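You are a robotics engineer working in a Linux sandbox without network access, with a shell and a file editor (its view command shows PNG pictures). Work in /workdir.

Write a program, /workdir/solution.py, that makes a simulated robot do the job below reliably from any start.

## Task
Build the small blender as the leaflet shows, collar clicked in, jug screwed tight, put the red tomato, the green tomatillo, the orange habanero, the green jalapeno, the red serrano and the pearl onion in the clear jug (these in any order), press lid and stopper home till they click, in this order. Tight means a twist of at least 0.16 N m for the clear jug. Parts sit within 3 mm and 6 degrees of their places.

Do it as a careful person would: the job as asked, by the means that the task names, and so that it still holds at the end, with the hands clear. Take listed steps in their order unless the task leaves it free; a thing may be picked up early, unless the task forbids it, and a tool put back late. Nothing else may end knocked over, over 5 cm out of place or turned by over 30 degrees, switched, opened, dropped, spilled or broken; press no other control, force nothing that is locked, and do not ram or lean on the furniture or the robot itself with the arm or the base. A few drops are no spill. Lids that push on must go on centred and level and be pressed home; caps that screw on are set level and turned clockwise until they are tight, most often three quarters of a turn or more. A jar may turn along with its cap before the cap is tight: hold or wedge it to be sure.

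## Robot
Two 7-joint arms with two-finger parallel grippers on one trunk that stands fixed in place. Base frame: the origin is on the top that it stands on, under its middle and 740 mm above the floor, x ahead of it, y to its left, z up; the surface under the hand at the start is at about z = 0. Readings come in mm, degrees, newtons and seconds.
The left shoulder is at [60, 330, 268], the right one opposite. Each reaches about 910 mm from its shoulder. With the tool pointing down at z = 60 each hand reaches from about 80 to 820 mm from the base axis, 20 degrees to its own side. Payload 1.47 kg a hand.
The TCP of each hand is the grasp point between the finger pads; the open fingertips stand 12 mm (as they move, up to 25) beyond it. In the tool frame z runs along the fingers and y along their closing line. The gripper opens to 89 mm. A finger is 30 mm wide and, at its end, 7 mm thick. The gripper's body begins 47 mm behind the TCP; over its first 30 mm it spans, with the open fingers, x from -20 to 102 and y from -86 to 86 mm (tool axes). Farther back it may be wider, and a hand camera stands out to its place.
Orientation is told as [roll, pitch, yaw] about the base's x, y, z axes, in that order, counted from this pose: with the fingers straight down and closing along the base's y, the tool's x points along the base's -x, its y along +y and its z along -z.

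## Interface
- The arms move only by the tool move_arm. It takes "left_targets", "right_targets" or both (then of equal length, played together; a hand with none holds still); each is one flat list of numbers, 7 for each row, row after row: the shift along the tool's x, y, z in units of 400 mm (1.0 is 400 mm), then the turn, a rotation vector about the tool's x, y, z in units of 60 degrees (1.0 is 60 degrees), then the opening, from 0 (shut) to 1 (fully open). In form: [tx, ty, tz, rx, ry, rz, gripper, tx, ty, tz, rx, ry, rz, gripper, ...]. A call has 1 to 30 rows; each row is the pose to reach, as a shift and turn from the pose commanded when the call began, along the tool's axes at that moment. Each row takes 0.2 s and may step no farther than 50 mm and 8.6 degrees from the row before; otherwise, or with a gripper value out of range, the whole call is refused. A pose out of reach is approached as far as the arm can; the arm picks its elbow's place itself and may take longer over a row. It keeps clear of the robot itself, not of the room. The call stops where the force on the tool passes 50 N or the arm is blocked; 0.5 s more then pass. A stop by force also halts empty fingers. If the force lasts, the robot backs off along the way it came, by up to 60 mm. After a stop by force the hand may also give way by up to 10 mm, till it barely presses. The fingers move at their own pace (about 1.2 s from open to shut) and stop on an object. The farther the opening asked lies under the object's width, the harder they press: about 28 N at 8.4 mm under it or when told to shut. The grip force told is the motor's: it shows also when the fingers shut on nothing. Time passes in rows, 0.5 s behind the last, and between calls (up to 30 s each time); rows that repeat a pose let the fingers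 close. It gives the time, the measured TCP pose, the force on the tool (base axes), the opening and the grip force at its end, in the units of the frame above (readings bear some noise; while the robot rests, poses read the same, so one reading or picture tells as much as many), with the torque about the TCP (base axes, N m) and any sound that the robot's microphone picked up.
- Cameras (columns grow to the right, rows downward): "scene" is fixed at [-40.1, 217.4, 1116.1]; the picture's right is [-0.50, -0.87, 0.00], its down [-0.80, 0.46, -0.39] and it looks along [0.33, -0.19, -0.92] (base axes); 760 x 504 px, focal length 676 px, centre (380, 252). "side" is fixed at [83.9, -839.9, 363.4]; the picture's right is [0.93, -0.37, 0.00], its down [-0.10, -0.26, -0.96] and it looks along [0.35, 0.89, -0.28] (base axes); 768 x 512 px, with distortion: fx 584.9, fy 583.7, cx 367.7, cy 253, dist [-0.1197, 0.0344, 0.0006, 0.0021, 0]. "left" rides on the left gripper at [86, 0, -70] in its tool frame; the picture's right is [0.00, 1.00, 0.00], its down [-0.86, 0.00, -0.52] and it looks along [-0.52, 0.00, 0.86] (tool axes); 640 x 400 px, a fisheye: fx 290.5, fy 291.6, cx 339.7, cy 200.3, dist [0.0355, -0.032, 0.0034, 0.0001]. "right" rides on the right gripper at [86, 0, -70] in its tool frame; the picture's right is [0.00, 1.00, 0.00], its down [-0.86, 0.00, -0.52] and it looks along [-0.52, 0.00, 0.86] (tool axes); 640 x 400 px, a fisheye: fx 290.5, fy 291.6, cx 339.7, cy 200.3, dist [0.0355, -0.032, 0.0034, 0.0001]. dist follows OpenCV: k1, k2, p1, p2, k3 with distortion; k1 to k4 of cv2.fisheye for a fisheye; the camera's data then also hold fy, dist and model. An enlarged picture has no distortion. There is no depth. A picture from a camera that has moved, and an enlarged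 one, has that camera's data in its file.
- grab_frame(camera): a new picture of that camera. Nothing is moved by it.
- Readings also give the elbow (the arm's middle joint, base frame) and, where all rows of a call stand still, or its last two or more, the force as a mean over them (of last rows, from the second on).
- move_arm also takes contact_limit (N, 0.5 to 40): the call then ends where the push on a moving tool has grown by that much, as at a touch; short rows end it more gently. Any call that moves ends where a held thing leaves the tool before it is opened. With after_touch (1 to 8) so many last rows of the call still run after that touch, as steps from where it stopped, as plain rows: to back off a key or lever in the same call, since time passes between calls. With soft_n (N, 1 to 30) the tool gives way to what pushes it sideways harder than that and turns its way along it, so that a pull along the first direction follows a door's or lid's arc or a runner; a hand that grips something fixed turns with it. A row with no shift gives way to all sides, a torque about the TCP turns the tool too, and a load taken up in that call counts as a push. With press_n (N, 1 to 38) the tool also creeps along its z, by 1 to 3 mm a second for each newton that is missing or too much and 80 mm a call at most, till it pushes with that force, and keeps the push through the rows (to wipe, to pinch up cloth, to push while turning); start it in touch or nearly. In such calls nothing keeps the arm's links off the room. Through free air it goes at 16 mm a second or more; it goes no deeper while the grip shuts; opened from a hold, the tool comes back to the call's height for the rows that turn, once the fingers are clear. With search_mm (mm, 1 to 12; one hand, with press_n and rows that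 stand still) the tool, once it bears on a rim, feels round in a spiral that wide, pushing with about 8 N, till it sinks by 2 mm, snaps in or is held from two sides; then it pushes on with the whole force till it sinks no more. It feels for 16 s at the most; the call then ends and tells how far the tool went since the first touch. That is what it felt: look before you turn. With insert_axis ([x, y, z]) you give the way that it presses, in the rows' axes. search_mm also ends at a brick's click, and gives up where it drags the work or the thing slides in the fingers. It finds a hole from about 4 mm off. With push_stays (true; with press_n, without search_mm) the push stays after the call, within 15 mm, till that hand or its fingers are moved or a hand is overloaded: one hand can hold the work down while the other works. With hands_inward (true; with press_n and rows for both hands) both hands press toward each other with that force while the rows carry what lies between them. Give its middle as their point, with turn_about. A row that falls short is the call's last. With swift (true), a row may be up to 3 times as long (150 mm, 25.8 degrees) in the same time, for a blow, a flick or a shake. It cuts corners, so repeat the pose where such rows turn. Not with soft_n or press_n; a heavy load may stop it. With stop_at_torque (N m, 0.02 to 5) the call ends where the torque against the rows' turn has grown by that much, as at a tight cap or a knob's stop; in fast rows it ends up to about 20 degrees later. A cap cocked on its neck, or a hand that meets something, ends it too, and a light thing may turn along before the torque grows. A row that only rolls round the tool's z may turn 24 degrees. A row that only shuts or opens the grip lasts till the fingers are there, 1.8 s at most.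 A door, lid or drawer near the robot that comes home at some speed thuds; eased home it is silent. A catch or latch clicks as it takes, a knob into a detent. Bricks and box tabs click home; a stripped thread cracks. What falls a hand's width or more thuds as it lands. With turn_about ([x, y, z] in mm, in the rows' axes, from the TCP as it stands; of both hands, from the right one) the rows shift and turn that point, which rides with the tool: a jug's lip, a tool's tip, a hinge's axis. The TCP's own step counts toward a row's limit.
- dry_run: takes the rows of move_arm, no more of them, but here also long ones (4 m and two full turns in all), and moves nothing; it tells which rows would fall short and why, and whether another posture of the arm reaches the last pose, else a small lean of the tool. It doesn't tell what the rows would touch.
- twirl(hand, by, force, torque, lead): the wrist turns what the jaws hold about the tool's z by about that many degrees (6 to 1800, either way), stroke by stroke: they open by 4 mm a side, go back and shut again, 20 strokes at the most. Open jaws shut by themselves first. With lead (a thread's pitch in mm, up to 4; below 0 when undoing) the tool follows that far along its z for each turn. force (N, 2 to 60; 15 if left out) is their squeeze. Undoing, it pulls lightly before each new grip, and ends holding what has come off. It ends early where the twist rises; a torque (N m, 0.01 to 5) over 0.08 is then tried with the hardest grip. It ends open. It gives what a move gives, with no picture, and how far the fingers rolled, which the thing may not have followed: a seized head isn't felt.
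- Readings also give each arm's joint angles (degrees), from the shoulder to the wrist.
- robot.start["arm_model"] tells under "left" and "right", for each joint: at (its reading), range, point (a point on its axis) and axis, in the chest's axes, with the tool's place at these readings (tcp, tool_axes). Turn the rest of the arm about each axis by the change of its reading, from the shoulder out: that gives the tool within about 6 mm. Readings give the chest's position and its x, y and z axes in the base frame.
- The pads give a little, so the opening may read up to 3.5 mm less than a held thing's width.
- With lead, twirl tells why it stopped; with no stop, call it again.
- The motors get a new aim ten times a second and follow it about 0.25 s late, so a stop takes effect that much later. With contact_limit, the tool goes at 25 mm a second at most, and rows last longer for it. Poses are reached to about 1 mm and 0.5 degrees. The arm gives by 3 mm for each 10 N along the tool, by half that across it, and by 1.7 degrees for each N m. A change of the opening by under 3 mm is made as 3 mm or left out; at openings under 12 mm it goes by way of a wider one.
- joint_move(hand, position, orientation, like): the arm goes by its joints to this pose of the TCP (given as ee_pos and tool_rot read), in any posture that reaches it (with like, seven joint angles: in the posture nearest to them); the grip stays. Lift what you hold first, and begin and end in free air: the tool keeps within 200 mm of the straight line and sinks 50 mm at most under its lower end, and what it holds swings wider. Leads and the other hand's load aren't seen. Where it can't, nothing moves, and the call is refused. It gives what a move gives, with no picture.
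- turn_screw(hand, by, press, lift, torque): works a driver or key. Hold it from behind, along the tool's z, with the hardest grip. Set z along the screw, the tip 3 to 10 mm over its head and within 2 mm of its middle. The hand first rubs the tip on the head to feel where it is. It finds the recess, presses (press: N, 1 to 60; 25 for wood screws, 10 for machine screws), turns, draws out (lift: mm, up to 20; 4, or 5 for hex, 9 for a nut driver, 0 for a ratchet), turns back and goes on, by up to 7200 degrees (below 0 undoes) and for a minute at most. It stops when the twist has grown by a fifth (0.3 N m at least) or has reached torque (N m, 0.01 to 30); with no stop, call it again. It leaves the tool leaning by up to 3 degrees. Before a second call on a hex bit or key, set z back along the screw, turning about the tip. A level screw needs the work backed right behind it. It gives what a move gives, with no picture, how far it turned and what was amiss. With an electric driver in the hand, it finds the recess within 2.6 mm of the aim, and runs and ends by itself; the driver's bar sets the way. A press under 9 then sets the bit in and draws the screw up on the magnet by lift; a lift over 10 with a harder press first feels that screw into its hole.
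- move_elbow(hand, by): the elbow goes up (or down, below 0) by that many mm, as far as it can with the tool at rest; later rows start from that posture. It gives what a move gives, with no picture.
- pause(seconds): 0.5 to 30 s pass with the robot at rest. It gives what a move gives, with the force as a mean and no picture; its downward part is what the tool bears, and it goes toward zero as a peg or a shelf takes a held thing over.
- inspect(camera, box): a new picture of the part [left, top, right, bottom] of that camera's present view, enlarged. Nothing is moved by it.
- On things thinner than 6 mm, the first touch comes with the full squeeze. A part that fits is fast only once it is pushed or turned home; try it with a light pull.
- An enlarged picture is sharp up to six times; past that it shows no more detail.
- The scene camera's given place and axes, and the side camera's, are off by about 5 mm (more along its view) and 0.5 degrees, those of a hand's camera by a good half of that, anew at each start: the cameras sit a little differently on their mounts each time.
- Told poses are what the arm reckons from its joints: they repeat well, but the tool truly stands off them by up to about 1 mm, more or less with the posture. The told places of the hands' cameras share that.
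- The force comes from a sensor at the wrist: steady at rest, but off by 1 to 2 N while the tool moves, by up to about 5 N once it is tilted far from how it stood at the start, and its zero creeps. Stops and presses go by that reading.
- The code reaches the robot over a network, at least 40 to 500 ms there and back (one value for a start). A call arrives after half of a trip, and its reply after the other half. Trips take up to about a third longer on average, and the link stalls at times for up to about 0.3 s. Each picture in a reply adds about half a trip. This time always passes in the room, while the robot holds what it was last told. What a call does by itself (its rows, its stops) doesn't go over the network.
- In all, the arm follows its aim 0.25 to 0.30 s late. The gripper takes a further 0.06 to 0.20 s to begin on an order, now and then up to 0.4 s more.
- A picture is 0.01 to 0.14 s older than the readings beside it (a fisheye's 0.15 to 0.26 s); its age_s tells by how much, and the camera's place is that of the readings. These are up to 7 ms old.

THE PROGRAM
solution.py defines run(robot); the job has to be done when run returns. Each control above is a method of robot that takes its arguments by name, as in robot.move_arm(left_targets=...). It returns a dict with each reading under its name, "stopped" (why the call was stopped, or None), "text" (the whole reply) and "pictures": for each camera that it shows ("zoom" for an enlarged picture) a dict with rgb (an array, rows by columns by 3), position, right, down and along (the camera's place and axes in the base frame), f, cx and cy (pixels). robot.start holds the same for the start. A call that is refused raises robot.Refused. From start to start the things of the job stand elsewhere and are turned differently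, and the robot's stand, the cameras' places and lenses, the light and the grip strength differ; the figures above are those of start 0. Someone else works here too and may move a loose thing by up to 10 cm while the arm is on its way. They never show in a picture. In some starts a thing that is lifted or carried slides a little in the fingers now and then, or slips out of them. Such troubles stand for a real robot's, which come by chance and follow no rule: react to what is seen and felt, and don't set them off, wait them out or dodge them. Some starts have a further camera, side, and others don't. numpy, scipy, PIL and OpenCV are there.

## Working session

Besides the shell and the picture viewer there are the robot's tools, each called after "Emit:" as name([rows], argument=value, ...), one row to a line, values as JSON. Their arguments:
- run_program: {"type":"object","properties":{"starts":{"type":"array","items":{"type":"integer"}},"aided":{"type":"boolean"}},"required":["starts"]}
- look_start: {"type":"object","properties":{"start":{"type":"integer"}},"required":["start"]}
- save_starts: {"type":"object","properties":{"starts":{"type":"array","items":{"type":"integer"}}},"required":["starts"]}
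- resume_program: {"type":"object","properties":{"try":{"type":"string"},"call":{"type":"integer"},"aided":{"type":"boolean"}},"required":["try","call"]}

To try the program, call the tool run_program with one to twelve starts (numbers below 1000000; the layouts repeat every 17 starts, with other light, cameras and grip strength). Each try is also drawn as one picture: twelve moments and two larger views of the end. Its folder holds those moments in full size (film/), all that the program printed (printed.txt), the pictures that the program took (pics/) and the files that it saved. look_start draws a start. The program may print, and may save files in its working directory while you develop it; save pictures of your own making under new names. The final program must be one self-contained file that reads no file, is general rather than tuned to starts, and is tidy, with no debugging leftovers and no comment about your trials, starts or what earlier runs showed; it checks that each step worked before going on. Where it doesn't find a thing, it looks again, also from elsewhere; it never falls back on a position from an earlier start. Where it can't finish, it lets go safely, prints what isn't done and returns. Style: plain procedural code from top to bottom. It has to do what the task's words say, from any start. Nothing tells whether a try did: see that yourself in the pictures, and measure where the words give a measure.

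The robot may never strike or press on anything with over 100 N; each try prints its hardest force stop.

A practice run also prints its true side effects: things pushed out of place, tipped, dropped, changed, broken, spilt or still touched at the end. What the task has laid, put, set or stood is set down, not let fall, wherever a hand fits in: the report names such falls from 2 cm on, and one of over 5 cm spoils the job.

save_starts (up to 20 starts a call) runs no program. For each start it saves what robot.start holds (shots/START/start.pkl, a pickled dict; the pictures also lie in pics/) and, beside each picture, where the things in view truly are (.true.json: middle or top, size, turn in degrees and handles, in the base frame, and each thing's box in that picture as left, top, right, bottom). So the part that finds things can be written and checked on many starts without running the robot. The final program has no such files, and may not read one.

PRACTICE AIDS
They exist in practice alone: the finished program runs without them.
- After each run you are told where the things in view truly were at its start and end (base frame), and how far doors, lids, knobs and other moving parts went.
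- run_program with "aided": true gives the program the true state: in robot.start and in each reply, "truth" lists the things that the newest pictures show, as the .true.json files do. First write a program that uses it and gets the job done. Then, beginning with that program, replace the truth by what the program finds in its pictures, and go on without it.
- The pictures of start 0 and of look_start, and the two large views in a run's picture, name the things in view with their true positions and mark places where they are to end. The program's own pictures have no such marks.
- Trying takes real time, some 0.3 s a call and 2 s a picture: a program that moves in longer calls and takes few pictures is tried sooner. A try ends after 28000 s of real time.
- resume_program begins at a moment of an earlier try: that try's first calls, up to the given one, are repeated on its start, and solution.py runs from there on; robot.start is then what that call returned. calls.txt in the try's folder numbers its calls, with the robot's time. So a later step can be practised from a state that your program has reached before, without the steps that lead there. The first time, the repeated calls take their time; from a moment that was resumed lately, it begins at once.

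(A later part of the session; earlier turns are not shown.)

```bash
cd /workdir && wc -l src/*.py && cat src/a_base.py
```

```text
  440 src/a_base.py
   47 src/b_view.py
  219 src/c_edges.py
  118 src/d_spot.py
  270 src/e_sight.py
  192 src/f_pick.py
  262 src/g_place.py
   83 src/h_run.py
 1631 total
"""Builds the small blender, fills it with the vegetables and closes it.

Lengths are in mm, angles in degrees and forces in N. A pose is a 4 x 4 matrix.
A part's own frame has its origin in the middle of its foot and z along its axis.
"""
import cv2
import numpy as np
from scipy import ndimage, optimize
from scipy.spatial.transform import Rotation

HANDS = ("left", "right")
X, Y, Z = np.eye(3)
FULL_OPENING = 88.8
TRAVEL_HEIGHT = 400
TABLE_DEPTH = 715
VEGETABLES = ("tomato", "tomatillo", "onion", "habanero", "jalapeno", "serrano")

# Cylinders round each thing, for keeping clear of it: x of the axis, radius, foot, top.
BULK = {
    "motor": [(0, 80, 0, 50), (0, 62, 0, 92), (0, 38, 0, 104)],
    "collar": [(0, 38, 0, 8), (0, 29, 0, 20)],
    "rotor": [(0, 24, 0, 20), (0, 7, 0, 37)],
    "gasket": [(0, 24, 0, 4)],
    "jug": [(0, 25, 0, 20), (0, 46, 25, 80), (0, 52, 80, 149), (70, 12, 50, 141), (88, 9, 50, 141)],
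    "lid": [(0, 57, 0, 13), (0, 23, 0, 28)],
    "stopper": [(0, 19, 0, 24)],
    "tomato": [(0, 21, 0, 36)],
    "tomatillo": [(0, 19, 0, 31)],
    "onion": [(0, 17, 0, 31)],
    "habanero": [(0, 15, 0, 30)],
    "jalapeno": [(-15, 11, 0, 20), (0, 11, 0, 20), (15, 11, 0, 20)],
    "serrano": [(-17, 9, 0, 16), (0, 9, 0, 16), (17, 9, 0, 16)],
}

state = {}
things = {}


class Trouble(Exception):
    """The job can't be carried on."""


class Slipped(Exception):
    """A hand has lost what it held."""


# ---------------------------------------------------------------- geometry

def unit(vector):
    return vector / np.linalg.norm(vector, axis=-1, keepdims=True)


def wrap(angle, period=360):
    return (angle + period / 2) % period - period / 2


def bearing(vector):
    return np.degrees(np.arctan2(vector[..., 1], vector[..., 0]))


def slant(pose):
    """The angle between a pose's z and the vertical."""
    return np.degrees(np.arccos(np.clip(pose[2, 2], -1, 1)))


def shift(*by):
    pose = np.eye(4)
    pose[:3, 3] = np.hstack(by)
    return pose


def turn(axis, angle=1):
    pose = np.eye(4)
    pose[:3, :3] = Rotation.from_rotvec(np.multiply(axis, angle), degrees=True).as_matrix()
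    return pose


def placed(pose, position):
    return shift(position - pose[:3, 3]) @ pose


def carry(pose, points):
    return np.asarray(points) @ pose[:3, :3].T + pose[:3, 3]


def relative(origin, pose):
    return np.linalg.inv(origin) @ pose


def rotation_of(pose):
    return Rotation.from_matrix(pose[..., :3, :3]).as_rotvec(degrees=True)


def between(start, end, share):
    step = relative(start, end)
    return start @ shift(share * step[:3, 3]) @ turn(rotation_of(step), share)


def downward(heading, pitch=0):
    """Fingers down, the camera's side toward heading; pitch swings the tips to that side."""
    return turn(Z, heading) @ turn(Y, -pitch) @ turn(X, 180)


def tip_reach(opening):
    """How far the fingertips stand beyond the TCP."""
    return np.sqrt(55 ** 2 - (opening / 2 - 8.9) ** 2) - 30


# ---------------------------------------------------------------- robot calls

def call(name, **arguments):
    reply = getattr(state["robot"], name)(**arguments)
    if "left_ee_pos" in reply:
        state["reading"] = reply
        state["heard"] += str(reply.get("heard") or "")
        for hand in HANDS:
            if state["held"][hand]:
                keep_hold(hand)
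    return reply


def other(hand):
    return HANDS[hand == "left"]


def read(hand, name):
    return np.array(state["reading"][f"{hand}_{name}"], float)


def tool(hand):
    pose = shift(read(hand, "ee_pos"))
    angles = Rotation.from_euler("xyz", read(hand, "tool_rot"), degrees=True)
    pose[:3, :3] = angles.as_matrix() @ np.diag([-1.0, 1, -1])
    return pose


def force(hand):
    return read(hand, "mean force" if f"{hand}_mean force" in state["reading"] else "contact_force")


def row(hand, step, opening=None):
    opening = state["opening"][hand] if opening is None else opening
    return [*step[:3, 3] / 400, *rotation_of(step) / 60, np.clip(opening / FULL_OPENING, 0, 1)]


def play(hand, rows, **options):
    """Runs the rows; true if they ran to their end."""
    reply = call("move_arm", **{f"{hand}_targets": np.ravel(rows).tolist()}, **options)
    return not reply["stopped"] and "out of reach" not in reply["text"]


def move(hand, goal, pace=40, hold=0, **options):
    """Moves the tool straight to a pose, at most pace mm a row."""
    step = relative(tool(hand), goal)
    count = int(max(np.linalg.norm(step[:3, 3]) / pace, np.linalg.norm(rotation_of(step)) / 7)) + 1
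    if count + hold > 30:
        halfway = between(tool(hand), goal, 0.5)
        return move(hand, halfway, pace, **options) and move(hand, goal, pace, hold, **options)
    shares = np.minimum(np.arange(1, count + hold + 1) / count, 1)
    return play(hand, [row(hand, between(np.eye(4), step, share)) for share in shares], **options)


def nudge(hand, by, **options):
    return move(hand, shift(by) @ tool(hand), **options)


def settle(hand, goal, within=0.3, pace=15):
    """Moves to a pose and works off what friction in the joints leaves, at the foot of a held thing or at the TCP."""
    point = state["held"][hand][1][:3, 3] if state["held"][hand] else np.zeros(3)
    for count in range(6):
        miss = carry(goal, point) - carry(tool(hand), point)
        if count and np.linalg.norm(miss) < within:
            break
        if not move(hand, goal if count < 2 else shift(miss) @ tool(hand), pace, hold=1):
            return False
    return True


def touch(hand, goal, limit=3):
    """Creeps to a pose until the tool meets something; true if it did."""
    for _ in range(8):
        before = tool(hand)[:3, 3]
        if move(hand, goal, 4, contact_limit=limit):
            return False
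        if np.linalg.norm(goal[:3, 3] - before) - np.linalg.norm(goal[:3, 3] - tool(hand)[:3, 3]) < 1:
            break
    return True


def wait(hand, rows=3, **options):
    return play(hand, [row(hand, np.eye(4))] * rows, **options)


def set_opening(hand, opening):
    state["opening"][hand] = opening
    wait(hand, 1)
    return float(read(hand, "grip_width"))


# ---------------------------------------------------------------- planning

def shoulder(hand):
    return np.add(state["arms"][hand]["point"][0], read_chest())


def read_chest():
    return np.array(state["reading"]["chest position"])


def arm_frames(hand, joints):
    """Tool poses, and the joints' places and axes, for an array of postures."""
    arm = state["arms"][hand]
    pose = np.tile(shift(read_chest()), (len(joints), 1, 1))
    points, axes = np.zeros((2, len(joints), 7, 3))
    for i, (point, axis) in enumerate(zip(np.array(arm["point"]), unit(np.array(arm["axis"])))):
        points[:, i] = pose[:, :3, :3] @ point + pose[:, :3, 3]
        axes[:, i] = pose[:, :3, :3] @ axis
        swing = Rotation.from_rotvec(np.outer(joints[:, i] - arm["at"][i], axis), degrees=True)
        pose[:, :3, :3] = pose[:, :3, :3] @ swing.as_matrix()
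        pose[:, :3, 3] = points[:, i] - pose[:, :3, :3] @ point
    end = shift(arm["tcp"])
    end[:3, :3] = np.transpose(arm["tool_axes"])
    return pose @ end, points, axes


def plain_postures(hand, poses):
    """Elbow-up postures from which to start the search for the poses."""
    side = 1 if hand == "right" else -1
    azimuth = bearing(poses[:, :3, 3] - 200 * poses[:, :3, 2] - shoulder(hand))
    heading = np.degrees(np.arctan2(poses[:, 1, 0] + poses[:, 0, 1], poses[:, 0, 0] - poses[:, 1, 1]))
    joints = np.tile([0.0, 0, 0, 110, 0, 70, 0], (len(poses), 1))
    joints[:, 0] = side * azimuth
    joints[:, 6] = np.clip(side * wrap(azimuth - heading), -160, 160)
    return joints


def solve_postures(hand, poses, joints):
    """Damped inverse kinematics; gives the postures and how far each misses its pose."""
    low, high = np.transpose(state["arms"][hand]["range"])
    for count in range(24):
        now, points, axes = arm_frames(hand, joints)
        miss = np.hstack([poses[:, :3, 3] - now[:, :3, 3], 3.5 * rotation_of(poses @ np.linalg.inv(now))])
        size = np.linalg.norm(miss, axis=1)
        effect = np.dstack([np.cross(axes, now[:, None, :3, 3] - points), 200 * axes])
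        inverse = effect @ np.linalg.inv(effect.transpose(0, 2, 1) @ effect + 100 * np.eye(6))
        relax = np.radians(joints) * [0, 0, -0.3, 0, -0.1, 0, 0] * (count < 16)
        wanted = miss * np.minimum(1, 150 / (size + 1e-6))[:, None] - np.einsum("nj,njk->nk", relax, effect)
        joints = np.clip(joints + np.degrees(relax + np.einsum("njk,nk->nj", inverse, wanted)), low + 3, high - 3)
    return joints, size


def load_balls(hand):
    """Balls round what a hand holds, in its tool's frame."""
    if not state["held"][hand]:
        return np.zeros((0, 4))
    name, held = state["held"][hand]
    return np.array([(*carry(held, (x, 0, (foot + top) / 2)), max(radius, (top - foot) / 2))
                     for x, radius, foot, top in BULK[name]])


def hand_balls(opening):
    """Balls round the fingers, the gripper, its camera and the wrist: x, y, z, radius."""
    tip, half = tip_reach(opening), opening / 2
    balls = [(x, half + 3.5, tip - 4, 4) for x in (-11, 0, 11)]
    balls += [(x, half + 7, tip - z, 8) for x in (-7, 7) for z in (20, 36)]
    balls += [(0, 41 + 0.31 * opening, z, 17) for z in (-42, -68)] + [(0, 18, -92, 38)]
    balls += [(x, -y, z, radius) for x, y, z, radius in balls]
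    return np.array(balls + [(85, 0, -78, 27), (50, 0, -110, 22), (0, 0, -150, 46), (0, 0, -205, 50)])


def clearance(balls, ignore=()):
    """The least gap between each set of balls and the table or the things on it."""
    centres, radii = balls[..., :3], balls[..., 3]
    gaps = np.where(radii > 5, np.minimum(centres[..., 2], TABLE_DEPTH - centres[..., 0]), np.inf)
    for name in things.keys() - set(ignore):
        x, y, z = np.moveaxis(carry(np.linalg.inv(things[name]), centres), -1, 0)
        if name == "leaflet":
            gaps = np.minimum(gaps, np.max([0.58 * z - 0.81 * x, abs(y) - 220, z - 265], axis=0) - 10)
        for middle, radius, foot, top in BULK.get(name, []):
            out, over = np.hypot(x - middle, y) - radius, np.maximum(z - top, foot - z)
            gap = np.hypot(np.maximum(out, 0), np.maximum(over, 0)) + np.minimum(np.maximum(out, over), 0)
            gaps = np.minimum(gaps, gap)
    return (gaps - radii).min(-1)


def above(hand, pose, height=TRAVEL_HEIGHT, farthest=560):
    """The pose raised to travelling height, at a distance from the shoulder that suits the arm."""
    outward = (pose[:3, 3] - 200 * pose[:3, 2] - shoulder(hand)) * [1, 1, 0]
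    distance = np.linalg.norm(outward)
    inward = outward * (np.clip(distance, 260, farthest) / distance - 1)
    return shift(inward + Z * max(0, height - pose[2, 3])) @ pose


def option(hand, path, opening, cost=0, **notes):
    return dict(hand=hand, path=path, opening=opening, cost=cost + state["handicap"][hand], **notes)


def dearness(way):
    """A ranked way's cost, raised where the hand has tried before, most of all if turned alike."""
    steps = [relative(way["path"][-1], tried["path"][-1]) for tried in state["tried"] if tried["hand"] == way["hand"]]
    return way["total"] + sum(2 + 10 * np.exp(-np.sum(rotation_of(step) ** 2) / 35 ** 2)
                              for step in steps if np.linalg.norm(step[:3, 3]) < 110)


def arm_balls(hand, joints, balls):
    """Balls round the hand and then the forearm, for an array of postures with the hand's balls for each."""
    poses, points, _ = arm_frames(hand, joints)
    centres = np.einsum("nij,nbj->nbi", poses[:, :3, :3], balls[..., :3]) + poses[:, None, :3, 3]
    forearm = np.linspace(points[:, 3], points[:, 4], 4, axis=1)
    return np.hstack([np.dstack([centres, balls[..., 3]]), np.insert(forearm, 3, 58, axis=2)])


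def gap_between(balls, others):
    """The least gap between each set of balls and the others."""
    distances = np.linalg.norm(balls[..., None, :3] - others[:, :3], axis=-1)
    return (distances - balls[..., 3:] - others[:, 3]).min((-1, -2))


def column(hand, radius, top):
    return np.array([(*shoulder(hand)[:2], height, radius) for height in range(top, 0, -40)])


def room_taken(hand):
    """Balls round an arm that the other must keep out of; an arm that isn't at work will be parked."""
    balls = column(hand, 125, 450)
    if state["busy"] == hand:
        arm = arm_balls(hand, read(hand, "joint angles")[None], hand_balls(state["opening"][hand])[None])[0]
        balls = np.vstack([balls, arm + [0, 0, 0, 50]])
    return balls


def rank(options, ignore=()):
    """Sorts ways through a path of poses by posture and clearance, and drops those that won't do."""
    for hand in HANDS:
        own = [way for way in options if way["hand"] == hand]
        if not own:
            continue
        paths = np.array([way["path"] for way in own])
        balls = np.array([hand_balls(way["opening"]) for way in own])
        low, high = np.transpose(state["arms"][hand]["range"])
        joints = plain_postures(hand, paths[:, 0])
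        worst, tightest = np.zeros(len(own)), np.full(len(own), np.inf)
        for i, poses in enumerate(paths.transpose(1, 0, 2, 3)):
            joints, miss = solve_postures(hand, poses, joints)
            if i == 0:
                first = joints
            arm = arm_balls(hand, joints, balls)
            tightest = np.min([tightest, clearance(arm, ignore), gap_between(arm, room_taken(other(hand))),
                               gap_between(arm[:, :-4], column(hand, 70, 330))], axis=0)
            margin = np.minimum(joints - low, high - joints)
            stretch = np.linalg.norm(arm[:, -1, :3] - shoulder(hand), axis=1)
            strain = ((np.maximum(14 - margin, 0) / 6) ** 2).sum(1) + (np.maximum(stretch - 520, 0) / 70) ** 2
            strain += (joints[:, 2] / 35) ** 2 + (joints[:, 4] / 100) ** 2 + (joints[:, 6] / 85) ** 4
            strain += (np.maximum(20 - joints[:, 5], 0) / 20) ** 2
            worst = np.maximum(worst, np.where(miss < 1.5, strain, np.inf))
        for way, strain, gap, joints in zip(own, worst, tightest, first):
            way["joints"] = joints
            way["total"] = way["cost"] + strain + (max(18 - gap, 0) / 6) ** 2 if gap > 0 else np.inf
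    return sorted((way for way in options if way["total"] < np.inf), key=dearness)


def rise(hand, height=TRAVEL_HEIGHT):
    """Goes up to travelling height, the first stretch straight."""
    if tool(hand)[2, 3] < height - 60:
        nudge(hand, Z * min(110, height - 60 - tool(hand)[2, 3]))
    if tool(hand)[2, 3] < height - 25:
        move(hand, above(hand, tool(hand), height))


def is_clear(hand, start, end):
    """Whether the hand and its load keep clear of the room between two postures."""
    balls = np.vstack([hand_balls(state["opening"][hand]), load_balls(hand)])
    gaps = [clearance(np.hstack([carry(pose, balls[:, :3]), balls[:, 3:]]))
            for pose in arm_frames(hand, np.linspace(start, end, 16))[0]]
    return min(gaps) >= min(15, gaps[0], gaps[-1])


def swing(hand, pose, joints):
    """Goes by the joints to a pose in free air; false if the way isn't clear or the robot can't."""
    if not is_clear(hand, read(hand, "joint angles"), joints):
        return False
    angles = Rotation.from_matrix(pose[:3, :3] @ np.diag([-1.0, 1, -1])).as_euler("xyz", degrees=True)
    try:
        call("joint_move", hand=hand, position=pose[:3, 3].tolist(), orientation=angles.tolist(), like=joints.tolist())
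    except state["robot"].Refused:
        return False
    return np.linalg.norm(tool(hand)[:3, 3] - pose[:3, 3]) < 10


def travel(hand, pose, joints):
    """Swings to a pose, if need be by way of one that is higher and nearer to the shoulder."""
    if swing(hand, pose, joints):
        return True
    for share in 0.5, 0.2, 0.8:
        posture = ((1 - share) * read(hand, "joint angles") + share * joints)[None]
        via = above(hand, arm_frames(hand, posture)[0][0], TRAVEL_HEIGHT + 50, 330)
        posture, miss = solve_postures(hand, via[None], posture)
        if miss[0] < 1.5 and is_clear(hand, posture[0], joints) and swing(hand, via, posture[0]):
            return swing(hand, pose, joints)
    return False


def park(hand):
    """Takes a hand out to its own side, clear of the work."""
    heading = 40 if hand == "left" else -40
    pose = placed(downward(heading), shoulder(hand) + carry(turn(Z, heading), [310, 0, 130]))
    if np.linalg.norm(tool(hand)[:3, 3] - pose[:3, 3]) > 30:
        rise(hand)
        travel(hand, pose, solve_postures(hand, pose[None], plain_postures(hand, pose[None]))[0][0])


def reaches(hand, path):
    """Asks the robot whether the hand gets through the path from where it is."""
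    rows = [row(hand, relative(tool(hand), pose)) for pose in path]
    reply = call("dry_run", **{f"{hand}_targets": np.ravel(rows).tolist()})
    return not reply.get(f"{hand} hand would fall short")


def start_on(options, ignore=()):
    """Brings a hand to the start of the best way that the robot can follow, and gives that way."""
    ways = rank(options, ignore)
    for _ in range(min(8, len(ways))):
        way = ways.pop(0)
        hand, path = way["hand"], way["path"]
        if state["busy"] != other(hand):
            park(other(hand))
        rise(hand, min(TRAVEL_HEIGHT, path[0][2, 3]))
        if travel(hand, path[0], way["joints"]) and (len(path) == 1 or reaches(hand, path[1:])):
            return way
        state["tried"].append(way)
        ways.sort(key=dearness)
    return None


def begin(robot):
    things.clear()
    state.update(robot=robot, reading=robot.start, arms=robot.start["arm_model"], heard="", built=["motor"],
                 leads={}, missed=[], tried=[], busy=None, held=dict.fromkeys(HANDS), handicap=dict.fromkeys(HANDS, 50),
                 opening=dict.fromkeys(HANDS, FULL_OPENING), mount=dict.fromkeys(HANDS, np.eye(4)))
    state["lens"] = {hand: as_view(robot.start["pictures"][hand], hand) for hand in HANDS}
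```

```bash
cd /workdir && cat src/f_pick.py src/g_place.py
```

```text
# ---------------------------------------------------------------- picking up

# How high on a thing the fingertips go, its width there, and the opening to come with.
GRIPS = {
    "motor": (94.5, 76, FULL_OPENING),
    "collar": (13, 58, 72), "rotor": (26, 13, 30), "gasket": (0, 5.7, 14), "jug": (0, 9.3, 36),
    "lid": (14, 45.3, 62), "stopper": (13, 37, 54), "tomato": (9, 42, 60), "tomatillo": (7, 37, 56),
    "onion": (7, 34, 54), "habanero": (5, 29, 50), "jalapeno": (1, 22, 44), "serrano": (1, 18, 40),
}


def grips(name):
    """The tool poses, in a thing's frame, by which it can be held, each with a cost."""
    height, width, _ = GRIPS[name]
    if name == "jug":
        return [(turn(Z, around) @ shift(48, 0, 149) @ turn(Y, 6.5) @ shift(0, 0, -4) @ turn(X, lean) @ downward(heading),
                 ((abs(lean) - 45) / 10) ** 2 + 3 * (lean * heading > 0))
                for around in range(40, 321, 10) for lean in (-55, -45, -35, 35, 45, 55) for heading in (90, -90)]
    if name == "gasket":
        return [(turn(Z, heading) @ shift(-3, side * 21.3, 2.3) @ downward(0, 28) @ shift(12, 0, 3 - tip_reach(width)), 0)
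                for heading in range(0, 360, 15) for side in (1, -1)]
    headings = (0, 180) if name in ("jalapeno", "serrano") else range(0, 360, 15)
    lift, corner = (0.22, 0) if name in VEGETABLES else (0.07, 10)
    return [(shift(0, 0, height + lift * abs(pitch)) @ downward(heading, pitch)
             @ shift(np.clip(pitch / 2, -corner, corner), 0, -tip_reach(width)), abs(pitch) / 2.5)
            for heading in headings for pitch in (0, -10, 10, -20, 20, -30, 30)]


def way_in(name, grip):
    """The poses through which the tool comes to a grip: to look from, just short of it, and the grip."""
    pose = things[name] @ grip
    near = pose @ shift(0, 0, -45) if name == "jug" else shift(22 * things[name][:3, 2]) @ pose
    return [shift(0, 0, 80 if name == "jug" else 48) @ near, near, pose]


def ways_to_grip(name):
    """The ways to a thing, dearer where the hand would then have a hard time at the blender."""
    choices = [(grip, cost) for grip, cost in grips(name) if (things[name] @ grip)[2, 2] < -0.35]
    options = []
    for hand in HANDS:
        for grip, cost in choices:
            path = way_in(name, grip)
            askew = 0 if name == "jug" else 60 * path[-1][2, 1] ** 2
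            options.append(option(hand, [above(hand, path[0]), *path], GRIPS[name][2], cost + askew, grip=grip))
    options = rank(options, [name])
    options = [way for hand in HANDS for way in [way for way in options if way["hand"] == hand][:6]]
    for way in options:
        onward = rank(ways_to_seat(name, way["hand"], np.linalg.inv(way["grip"])), [name, *state["built"]])
        way["cost"] += onward[0]["total"] if onward else np.inf
    return options


def squeeze_gently(hand, width, steps):
    """Closes on soft food by small steps, from that width on, until it is just held."""
    for _ in range(steps):
        state["opening"][hand] = width
        play(hand, [row(hand, np.eye(4), width + 5), row(hand, np.eye(4))])
        pressure = read(hand, "grasp_force")
        if pressure > 3.5:
            break
        width -= 1.3 if pressure < 0.7 else max(0.4, (4.5 - pressure) / 2.8)


def has_hold(hand, name):
    if name in VEGETABLES:
        return read(hand, "grasp_force") > 2.5
    return abs(read(hand, "grip_width") - GRIPS[name][1]) < (4.5 if name == "jug" else 3)


def keep_hold(hand):
    """Closes further on food that has settled in the fingers, and raises Slipped if the hand is empty."""
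    load = state["held"][hand]
    if load[0] in VEGETABLES and not has_hold(hand, load[0]):
        state["held"][hand] = None
        squeeze_gently(hand, state["opening"][hand] - 0.5, 8)
        state["held"][hand] = load
    if read(hand, "grasp_force") < 1.5 or read(hand, "grip_width") < 2:
        raise Slipped


def take(name, hand, grip):
    """From above a thing, goes down, grips it and lifts it; true if the hand then has it."""
    height, width, opening = GRIPS[name]
    set_opening(hand, opening)
    _, near, pose = way_in(name, grip)
    if not settle(hand, near, 0.5):
        return False
    if name in VEGETABLES:
        touch(hand, shift(0, 0, -height - 16) @ pose)
        ground = tool(hand)[2, 3] - pose[2, 3] + 8 + height + tip_reach(width) - tip_reach(opening)
        if ground > 13:
            return False
        move(hand, shift(0, 0, ground - 8) @ pose, hold=1)
        squeeze_gently(hand, width + 2.5, 14)
    else:
        if touch(hand, pose) and np.linalg.norm(tool(hand)[:3, 3] - pose[:3, 3]) > (8 if name == "jug" else 3):
            return False
        set_opening(hand, 0)
    if not has_hold(hand, name):
        return False
    state["origin"] = tool(hand)
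    state["held"][hand] = name, relative(tool(hand), things.pop(name))
    nudge(hand, 25 * Z, pace=8)
    nudge(hand, 100 * Z, pace=25)
    return True


def let_go(hand, opening):
    state["held"][hand] = None
    set_opening(hand, opening)


def back_off(name, hand):
    """Lets go of a thing, or of nothing after a miss, and takes the hand up."""
    let_go(hand, GRIPS[name][2])
    withdraw(hand)


def withdraw(hand):
    """Backs the empty hand out along its fingers and opens it in free air."""
    move(hand, tool(hand) @ shift(0, 0, -60), 15)
    rise(hand)
    set_opening(hand, FULL_OPENING)


def pick_up(name):
    """Finds a thing and lifts it; gives the hand that holds it."""
    for _ in range(6):
        locate(name)
        way = start_on(ways_to_grip(name), [name])
        if not way:
            continue
        hand = way["hand"]
        state["tried"].append(way)
        if move(hand, way["path"][1]) and sight_closely(name, hand):
            grip = min((grip for grip, _ in grips(name)),
                       key=lambda grip: np.linalg.norm((things[name] @ grip - way["path"][-1]) * [50, 50, 50, 1]))
            if take(name, hand, grip):
                return hand
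        state["missed"].append((name, middle_of(name)))
        back_off(name, hand)
    raise Trouble(f"the {name} couldn't be picked up")


def put_back(hand):
    """Sets what a hand still holds down where it came from."""
    name, held = state["held"][hand]
    hover = shift(0, 0, 40) @ state["origin"]
    try:
        if start_on([option(hand, [above(hand, hover), hover], GRIPS[name][1])]):
            move(hand, hover)
        touch(hand, placed(tool(hand), [*tool(hand)[:2, 3], state["origin"][2, 3] - 5]))
    except Slipped:
        print(f"The {name} slipped out of the hand.")
    things[name] = state["origin"] @ held
    back_off(name, hand)


def distance_out(hand, pose):
    return np.linalg.norm((pose[:3, 3] - shoulder(hand))[:2])


def awkwardness(pose):
    """By how much a place is too near to one of the shoulders or too far from it."""
    return max(max(250 - distance_out(hand, pose), distance_out(hand, pose) - 650, 0) for hand in HANDS)


def slide_back(hands):
    """If the motor unit has been put where the arms can't work on it, slides it by its socket to where it stood."""
    if state["stand"] is None or awkwardness(things["motor"]) < awkwardness(state["stand"]) + 15:
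        return
    by = shift((state["stand"] - things["motor"])[:2, 3], 0)
    if np.linalg.norm(by[:3, 3]) > 150 or "jug" in state["built"]:
        return
    options = []
    for grip, cost in grips("motor"):
        _, near, pose = way_in("motor", grip)
        options += [option(hand, [above(hand, near), near, pose, by @ pose], FULL_OPENING, cost) for hand in hands]
    way = start_on(options, state["built"])
    if not way:
        return
    hand, (_, near, pose, _) = way["hand"], way["path"]
    if settle(hand, near, 0.5) and not touch(hand, pose):
        if abs(set_opening(hand, 0) - GRIPS["motor"][1]) < 5:
            move(hand, by @ shift(0, 0, 2) @ tool(hand), 5)
            nudge(hand, -2 * Z)
            move_blender(tool(hand)[:3, 3] - pose[:3, 3])
        set_opening(hand, FULL_OPENING)
    withdraw(hand)
    find_blender([hand])


# ---------------------------------------------------------------- setting in place

# Heights over the table of a part's foot: when let go, when just clear of its seat, and while it is lined up.
SEATS = {"collar": (93, 106, 135), "rotor": (86, 104, 135), "gasket": (112, 128, 148), "jug": (109, 115, 130),
         "lid": (247, 257, 315), "stopper": (266, 278, 305)}
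RIM_HEIGHT = 254


def seat_for(name, held, yaw):
    """The tool's pose when a thing is where it is to be let go.

    The fingers don't fit into the collar, so the gasket's free side is dipped down to its seat.
    """
    if name in VEGETABLES:
        return shift(axis_point(RIM_HEIGHT - 29)) @ downward(yaw)
    centre = axis_point(SEATS[name][0])
    pose = shift(centre) @ turn(Z, yaw + bearing(things["motor"][:3, 0])) @ np.linalg.inv(held)
    if name == "gasket":
        free = unit(pose[:3, 1] * [1, 1, 0]) * np.sign(held[1, 3])
        pose = shift(centre - 22.7 * free) @ turn(np.cross(Z, free), 13) @ shift(24 * free - centre) @ pose
    return pose


def orbited(pose, by):
    centre = axis_point(pose[2, 3])
    return shift(centre) @ turn(Z, by) @ shift(-centre) @ pose


def ways_to_seat(name, hand, held):
    options, height = [], 270 if name in ("collar", "rotor", "gasket") else TRAVEL_HEIGHT
    for yaw in (0, 180) if name == "collar" else range(0, 360, 15):
        pose = seat_for(name, held, yaw)
        hover = shift(0, 0, 90 if name in VEGETABLES else SEATS[name][2] - SEATS[name][0]) @ pose
        path = [above(hand, hover, height), hover, pose] + [orbited(pose, by) for by in (-35, -70) if name == "jug"]
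        options.append(option(hand, path, GRIPS[name][1], yaw=yaw))
    return options


def bring(name, hand, checked):
    """Carries a thing over its seat, and gives the way taken and the tool's pose for letting go, or None.

    With checked, the other hand has just measured the blender, so it may be hidden from this one.
    """
    way = start_on(ways_to_seat(name, hand, state["held"][hand][1]), state["built"])
    before = axis_point(0)
    if not way or not (name == "jug" or sight_blender(hand, 110) or checked):
        return None
    if np.linalg.norm(axis_point(0) - before) > 5 or not move(hand, way["path"][1]):
        return None
    state["tried"].append(way)
    if not (sight_hanging_jug(hand) if name == "jug" else sight_blender(hand, 5) or checked):
        return None
    if name not in (*VEGETABLES, "jug"):
        sight_load(hand)
    return seat_for(name, state["held"][hand][1], way["yaw"])


def feel_in(name, hand, height):
    """Slides a part round a widening spiral under a light push until the tool has sunk below that height."""
    axes, centre = tool(hand)[:3, :3], carry(np.linalg.inv(tool(hand)), axis_point(SEATS[name][0]))
    angles = np.arange(73) * np.pi / 6
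    offsets = 0.1 * angles[:, None] * np.transpose([np.cos(angles), np.sin(angles), 0 * angles]) @ axes
    wiggles = 7 * np.sin(0.8 * angles) * (name == "collar")
    for first in range(0, 72, 6):
        if tool(hand)[2, 3] < height:
            break
        rows = [row(hand, shift(offsets[i] - offsets[first]) @ turn(axes[2], wiggles[i] - wiggles[first]))
                for i in range(first + 1, first + 7)]
        play(hand, rows, turn_about=centre.tolist(), insert_axis=(-axes[2]).tolist(), press_n=2, soft_n=3)
    return tool(hand)[2, 3] < height


def lower(name, hand, goal):
    """Lowers a thing into its place, feeling for the way in if it lands on an edge; true once it is in."""
    if name in VEGETABLES:
        move(hand, shift(0, 0, 60) @ goal)
        touch(hand, goal, 4)
        return tool(hand)[2, 3] < goal[2, 3] + 15
    rest, clear, _ = SEATS[name]
    state["heard"] = ""
    settle(hand, shift(0, 0, clear - rest) @ goal)
    if not touch(hand, shift(0, 0, rest - clear - 6) @ tool(hand)):
        return False
    if name == "gasket":
        return tool(hand)[2, 3] < goal[2, 3] + 5
    if not feel_in(name, hand, goal[2, 3] + (1.7 if name == "jug" else 2.5)):
        return False
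    return name != "jug" or catch_thread(hand)


def release(name, hand):
    """Lets go of a thing that is in its place."""
    if name in VEGETABLES:
        let_go(hand, state["opening"][hand] + 6)
    else:
        yaw = bearing((tool(hand) @ state["held"][hand][1])[:3, 0])
        things[name] = shift(axis_point(SEATS[name][0] - 1)) @ turn(Z, yaw)
        nudge(hand, 0.5 * Z)
        let_go(hand, GRIPS[name][1] + {"gasket": 3.5, "jug": 22}.get(name, 11))
    state["built"].append(name)


def put_in(name):
    """Takes a thing to its place in the blender and lets go of it there; gives the hand, still at that place."""
    for _ in range(5):
        try:
            hand = pick_up(name)
            for attempt in range(3):
                if attempt:
                    find_blender([other(hand)])
                    slide_back([other(hand)])
                goal = bring(name, hand, attempt > 0)
                if goal is not None and lower(name, hand, goal):
                    release(name, hand)
                    return hand
            put_back(hand)
        except Slipped:
            hand = next(hand for hand in HANDS if state["held"][hand])
            fall = (tool(hand) @ state["held"][hand][1])[:2, 3]
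            if name in VEGETABLES and np.linalg.norm(fall - axis_point(0)[:2]) < 25:
                release(name, hand)
                return hand
            state["leads"][name] = [np.array([*place, 20]) for place in (fall, state["origin"][:2, 3])]
            back_off(name, hand)
    raise Trouble(f"the {name} didn't get into its place")


def sight_gasket(hand):
    """Looks into the collar and gives the gasket's pose."""
    for aside in 0, 50, -50:
        view = look_at(axis_point(100), [hand], 170, aside, 5) and sight_blender(hand, 8)
        if view:
            hanging = [shift(axis_point(106)) @ tilt @ shift(0, 0, -2) for tilt in tipped(12, 8)[1:]]
            pose, support = measure("gasket", [shift(axis_point(100)), *hanging], view, 1.5, 1.5)
            if support > 0.3:
                return pose
        else:
            find_blender([hand])
    raise Trouble("the gasket doesn't show in the collar")


def tamp_gasket(pose):
    """Presses the raised side of a hanging gasket down with the corner of one fingertip; gives the hand."""
    options = []
    for aside in range(-75, 76, 15):
        for side in 1, -1:
            tip = (shift(axis_point(103)) @ turn(Z, bearing(-pose[:3, 2]) + aside - side * 90)
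                   @ shift(-2.5, side * 29.5, 0) @ downward(0, 35) @ shift(15, 0, -tip_reach(12)))
            options += [option(hand, [above(hand, tip), shift(0, 0, 40) @ tip, tip], 12, (aside / 15) ** 2) for hand in HANDS]
    way = start_on(options, state["built"])
    if not way:
        raise Trouble("the gasket hangs out of reach")
    hand, (_, over, tip) = way["hand"], way["path"]
    state["tried"].append(way)
    set_opening(hand, 12)
    move(hand, over)
    settle(hand, shift(0, 0, 15) @ tip)
    touch(hand, tip, 8)
    move(hand, over, 8)
    withdraw(hand)
    return hand


def press_home(name, hand, height, opening):
    """Presses a part's face at that height down with the fingertips, harder step by step, until it clicks."""
    heading = bearing(tool(hand)[:3, 0])
    nudge(hand, 30 * Z, pace=10)
    set_opening(hand, opening)
    for off in 0, 40, -40:
        pose = shift(axis_point(height + tip_reach(opening))) @ downward(heading + off)
        move(hand, shift(0, 0, 28) @ pose)
        settle(hand, shift(0, 0, 8) @ pose)
        touch(hand, shift(0, 0, -2) @ pose)
        for push in range(6, 37, 5):
            wait(hand, 4, press_n=push, soft_n=2)
            if "snap" in state["heard"] or "click" in state["heard"]:
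                return withdraw(hand)
        nudge(hand, 28 * Z, pace=5)
    raise Trouble(f"the {name} didn't click home")


# ---------------------------------------------------------------- screwing the jug on

def twist(hand):
    """The torque with which the jug resists a clockwise turn, in N m, plus the sensor's offset."""
    lever = (tool(hand)[:3, 3] - axis_point(RIM_HEIGHT)) / 1000
    return (read(hand, "ft_torque") + np.cross(lever, force(hand)))[2]


def orbit(hand, by, **options):
    """Turns the held jug about its axis while pressing it down lightly; gives how far the hand turned."""
    start = tool(hand)
    up, count = start[2, :3], int(abs(by) / 4.01) + 1
    rows = [row(hand, turn(up, by * min(i / count, 1))) for i in range(1, count + 4)]
    centre = carry(np.linalg.inv(start), axis_point(112))
    play(hand, rows, turn_about=centre.tolist(), insert_axis=(-up).tolist(), press_n=2, **options)
    return rotation_of(tool(hand) @ np.linalg.inv(start))[2]


def catch_thread(hand):
    """Gives the jug a first part turn and tries it with a light pull; true if the thread holds it."""
    turned = sum(orbit(hand, -20, soft_n=2, stop_at_torque=0.2) for _ in range(3))
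    pose = tool(hand)
    if touch(hand, shift(0, 0, 7) @ pose, 4):
        move(hand, pose, 2, hold=1)
        return True
    move(hand, orbited(tool(hand), -turned / 2))
    move(hand, orbited(tool(hand), -turned / 2))
    return False


def rim_pinch(around, heading):
    return things["jug"] @ turn(Z, around) @ shift(49.8, 0, 147.3) @ turn(Y, 5) @ downward(heading)


def stroke(hand):
    """Pinches the jug's wall and turns it clockwise as far as the arm goes; true once it is tight.

    It is tight when the twist is well over what is asked and grows no more, as the motor unit begins to turn along.
    """
    wait(hand)
    offset, rest, turned, twists = twist(hand), force(hand), 0, [0]
    if not 3 < set_opening(hand, 0) < 9:
        return False
    while turned < (130 if twists[-1] < 0.1 else 160) and len(twists) < 45:
        if twists[-1] < 0.1 and np.linalg.norm((force(hand) - rest)[:2]) > 3:
            wait(hand, 4, soft_n=1)
        by = orbit(hand, -10 if twists[-1] < 0.1 else -3)
        things["jug"] = shift(0, 0, max(by / 55, 104 - things["jug"][2, 3])) @ orbited(things["jug"], by)
        turned -= by
        twists.append(twist(hand) - offset)
        if min(twists[-2:]) > 0.38 or (min(twists[-4:]) > 0.22 and twists[-1] < twists[-4] + 0.03):
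            return True
    return False


def screw_tight():
    """Turns the jug clockwise by its rim, stroke by stroke, until the twist shows that it is tight."""
    for _ in range(7):
        options = []
        for around in range(40, 321, 20):
            for heading in 90, -90:
                pose = rim_pinch(around, heading)
                path = [shift(0, 0, 70) @ pose, *(orbited(pose, -by) for by in range(0, 141, 35))]
                options += [option(hand, [above(hand, path[0]), *path], 30, pinch=(around, heading)) for hand in HANDS]
        way = start_on(options, state["built"])
        hand, before = way and way["hand"], axis_point(0)
        if not (way and sight_blender(hand, 110) and np.linalg.norm(axis_point(0) - before) < 10
                and move(hand, way["path"][1]) and sight_blender(hand, 8)):
            find_blender(HANDS)
            continue
        set_opening(hand, 30)
        settle(hand, shift(0, 0, 25) @ rim_pinch(*way["pinch"]), 0.6)
        tight = not touch(hand, rim_pinch(*way["pinch"])) and stroke(hand)
        set_opening(hand, 30)
        withdraw(hand)
        if tight:
            things["jug"][2, 3] = 104
            return
    raise Trouble("the jug didn't come tight")
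```

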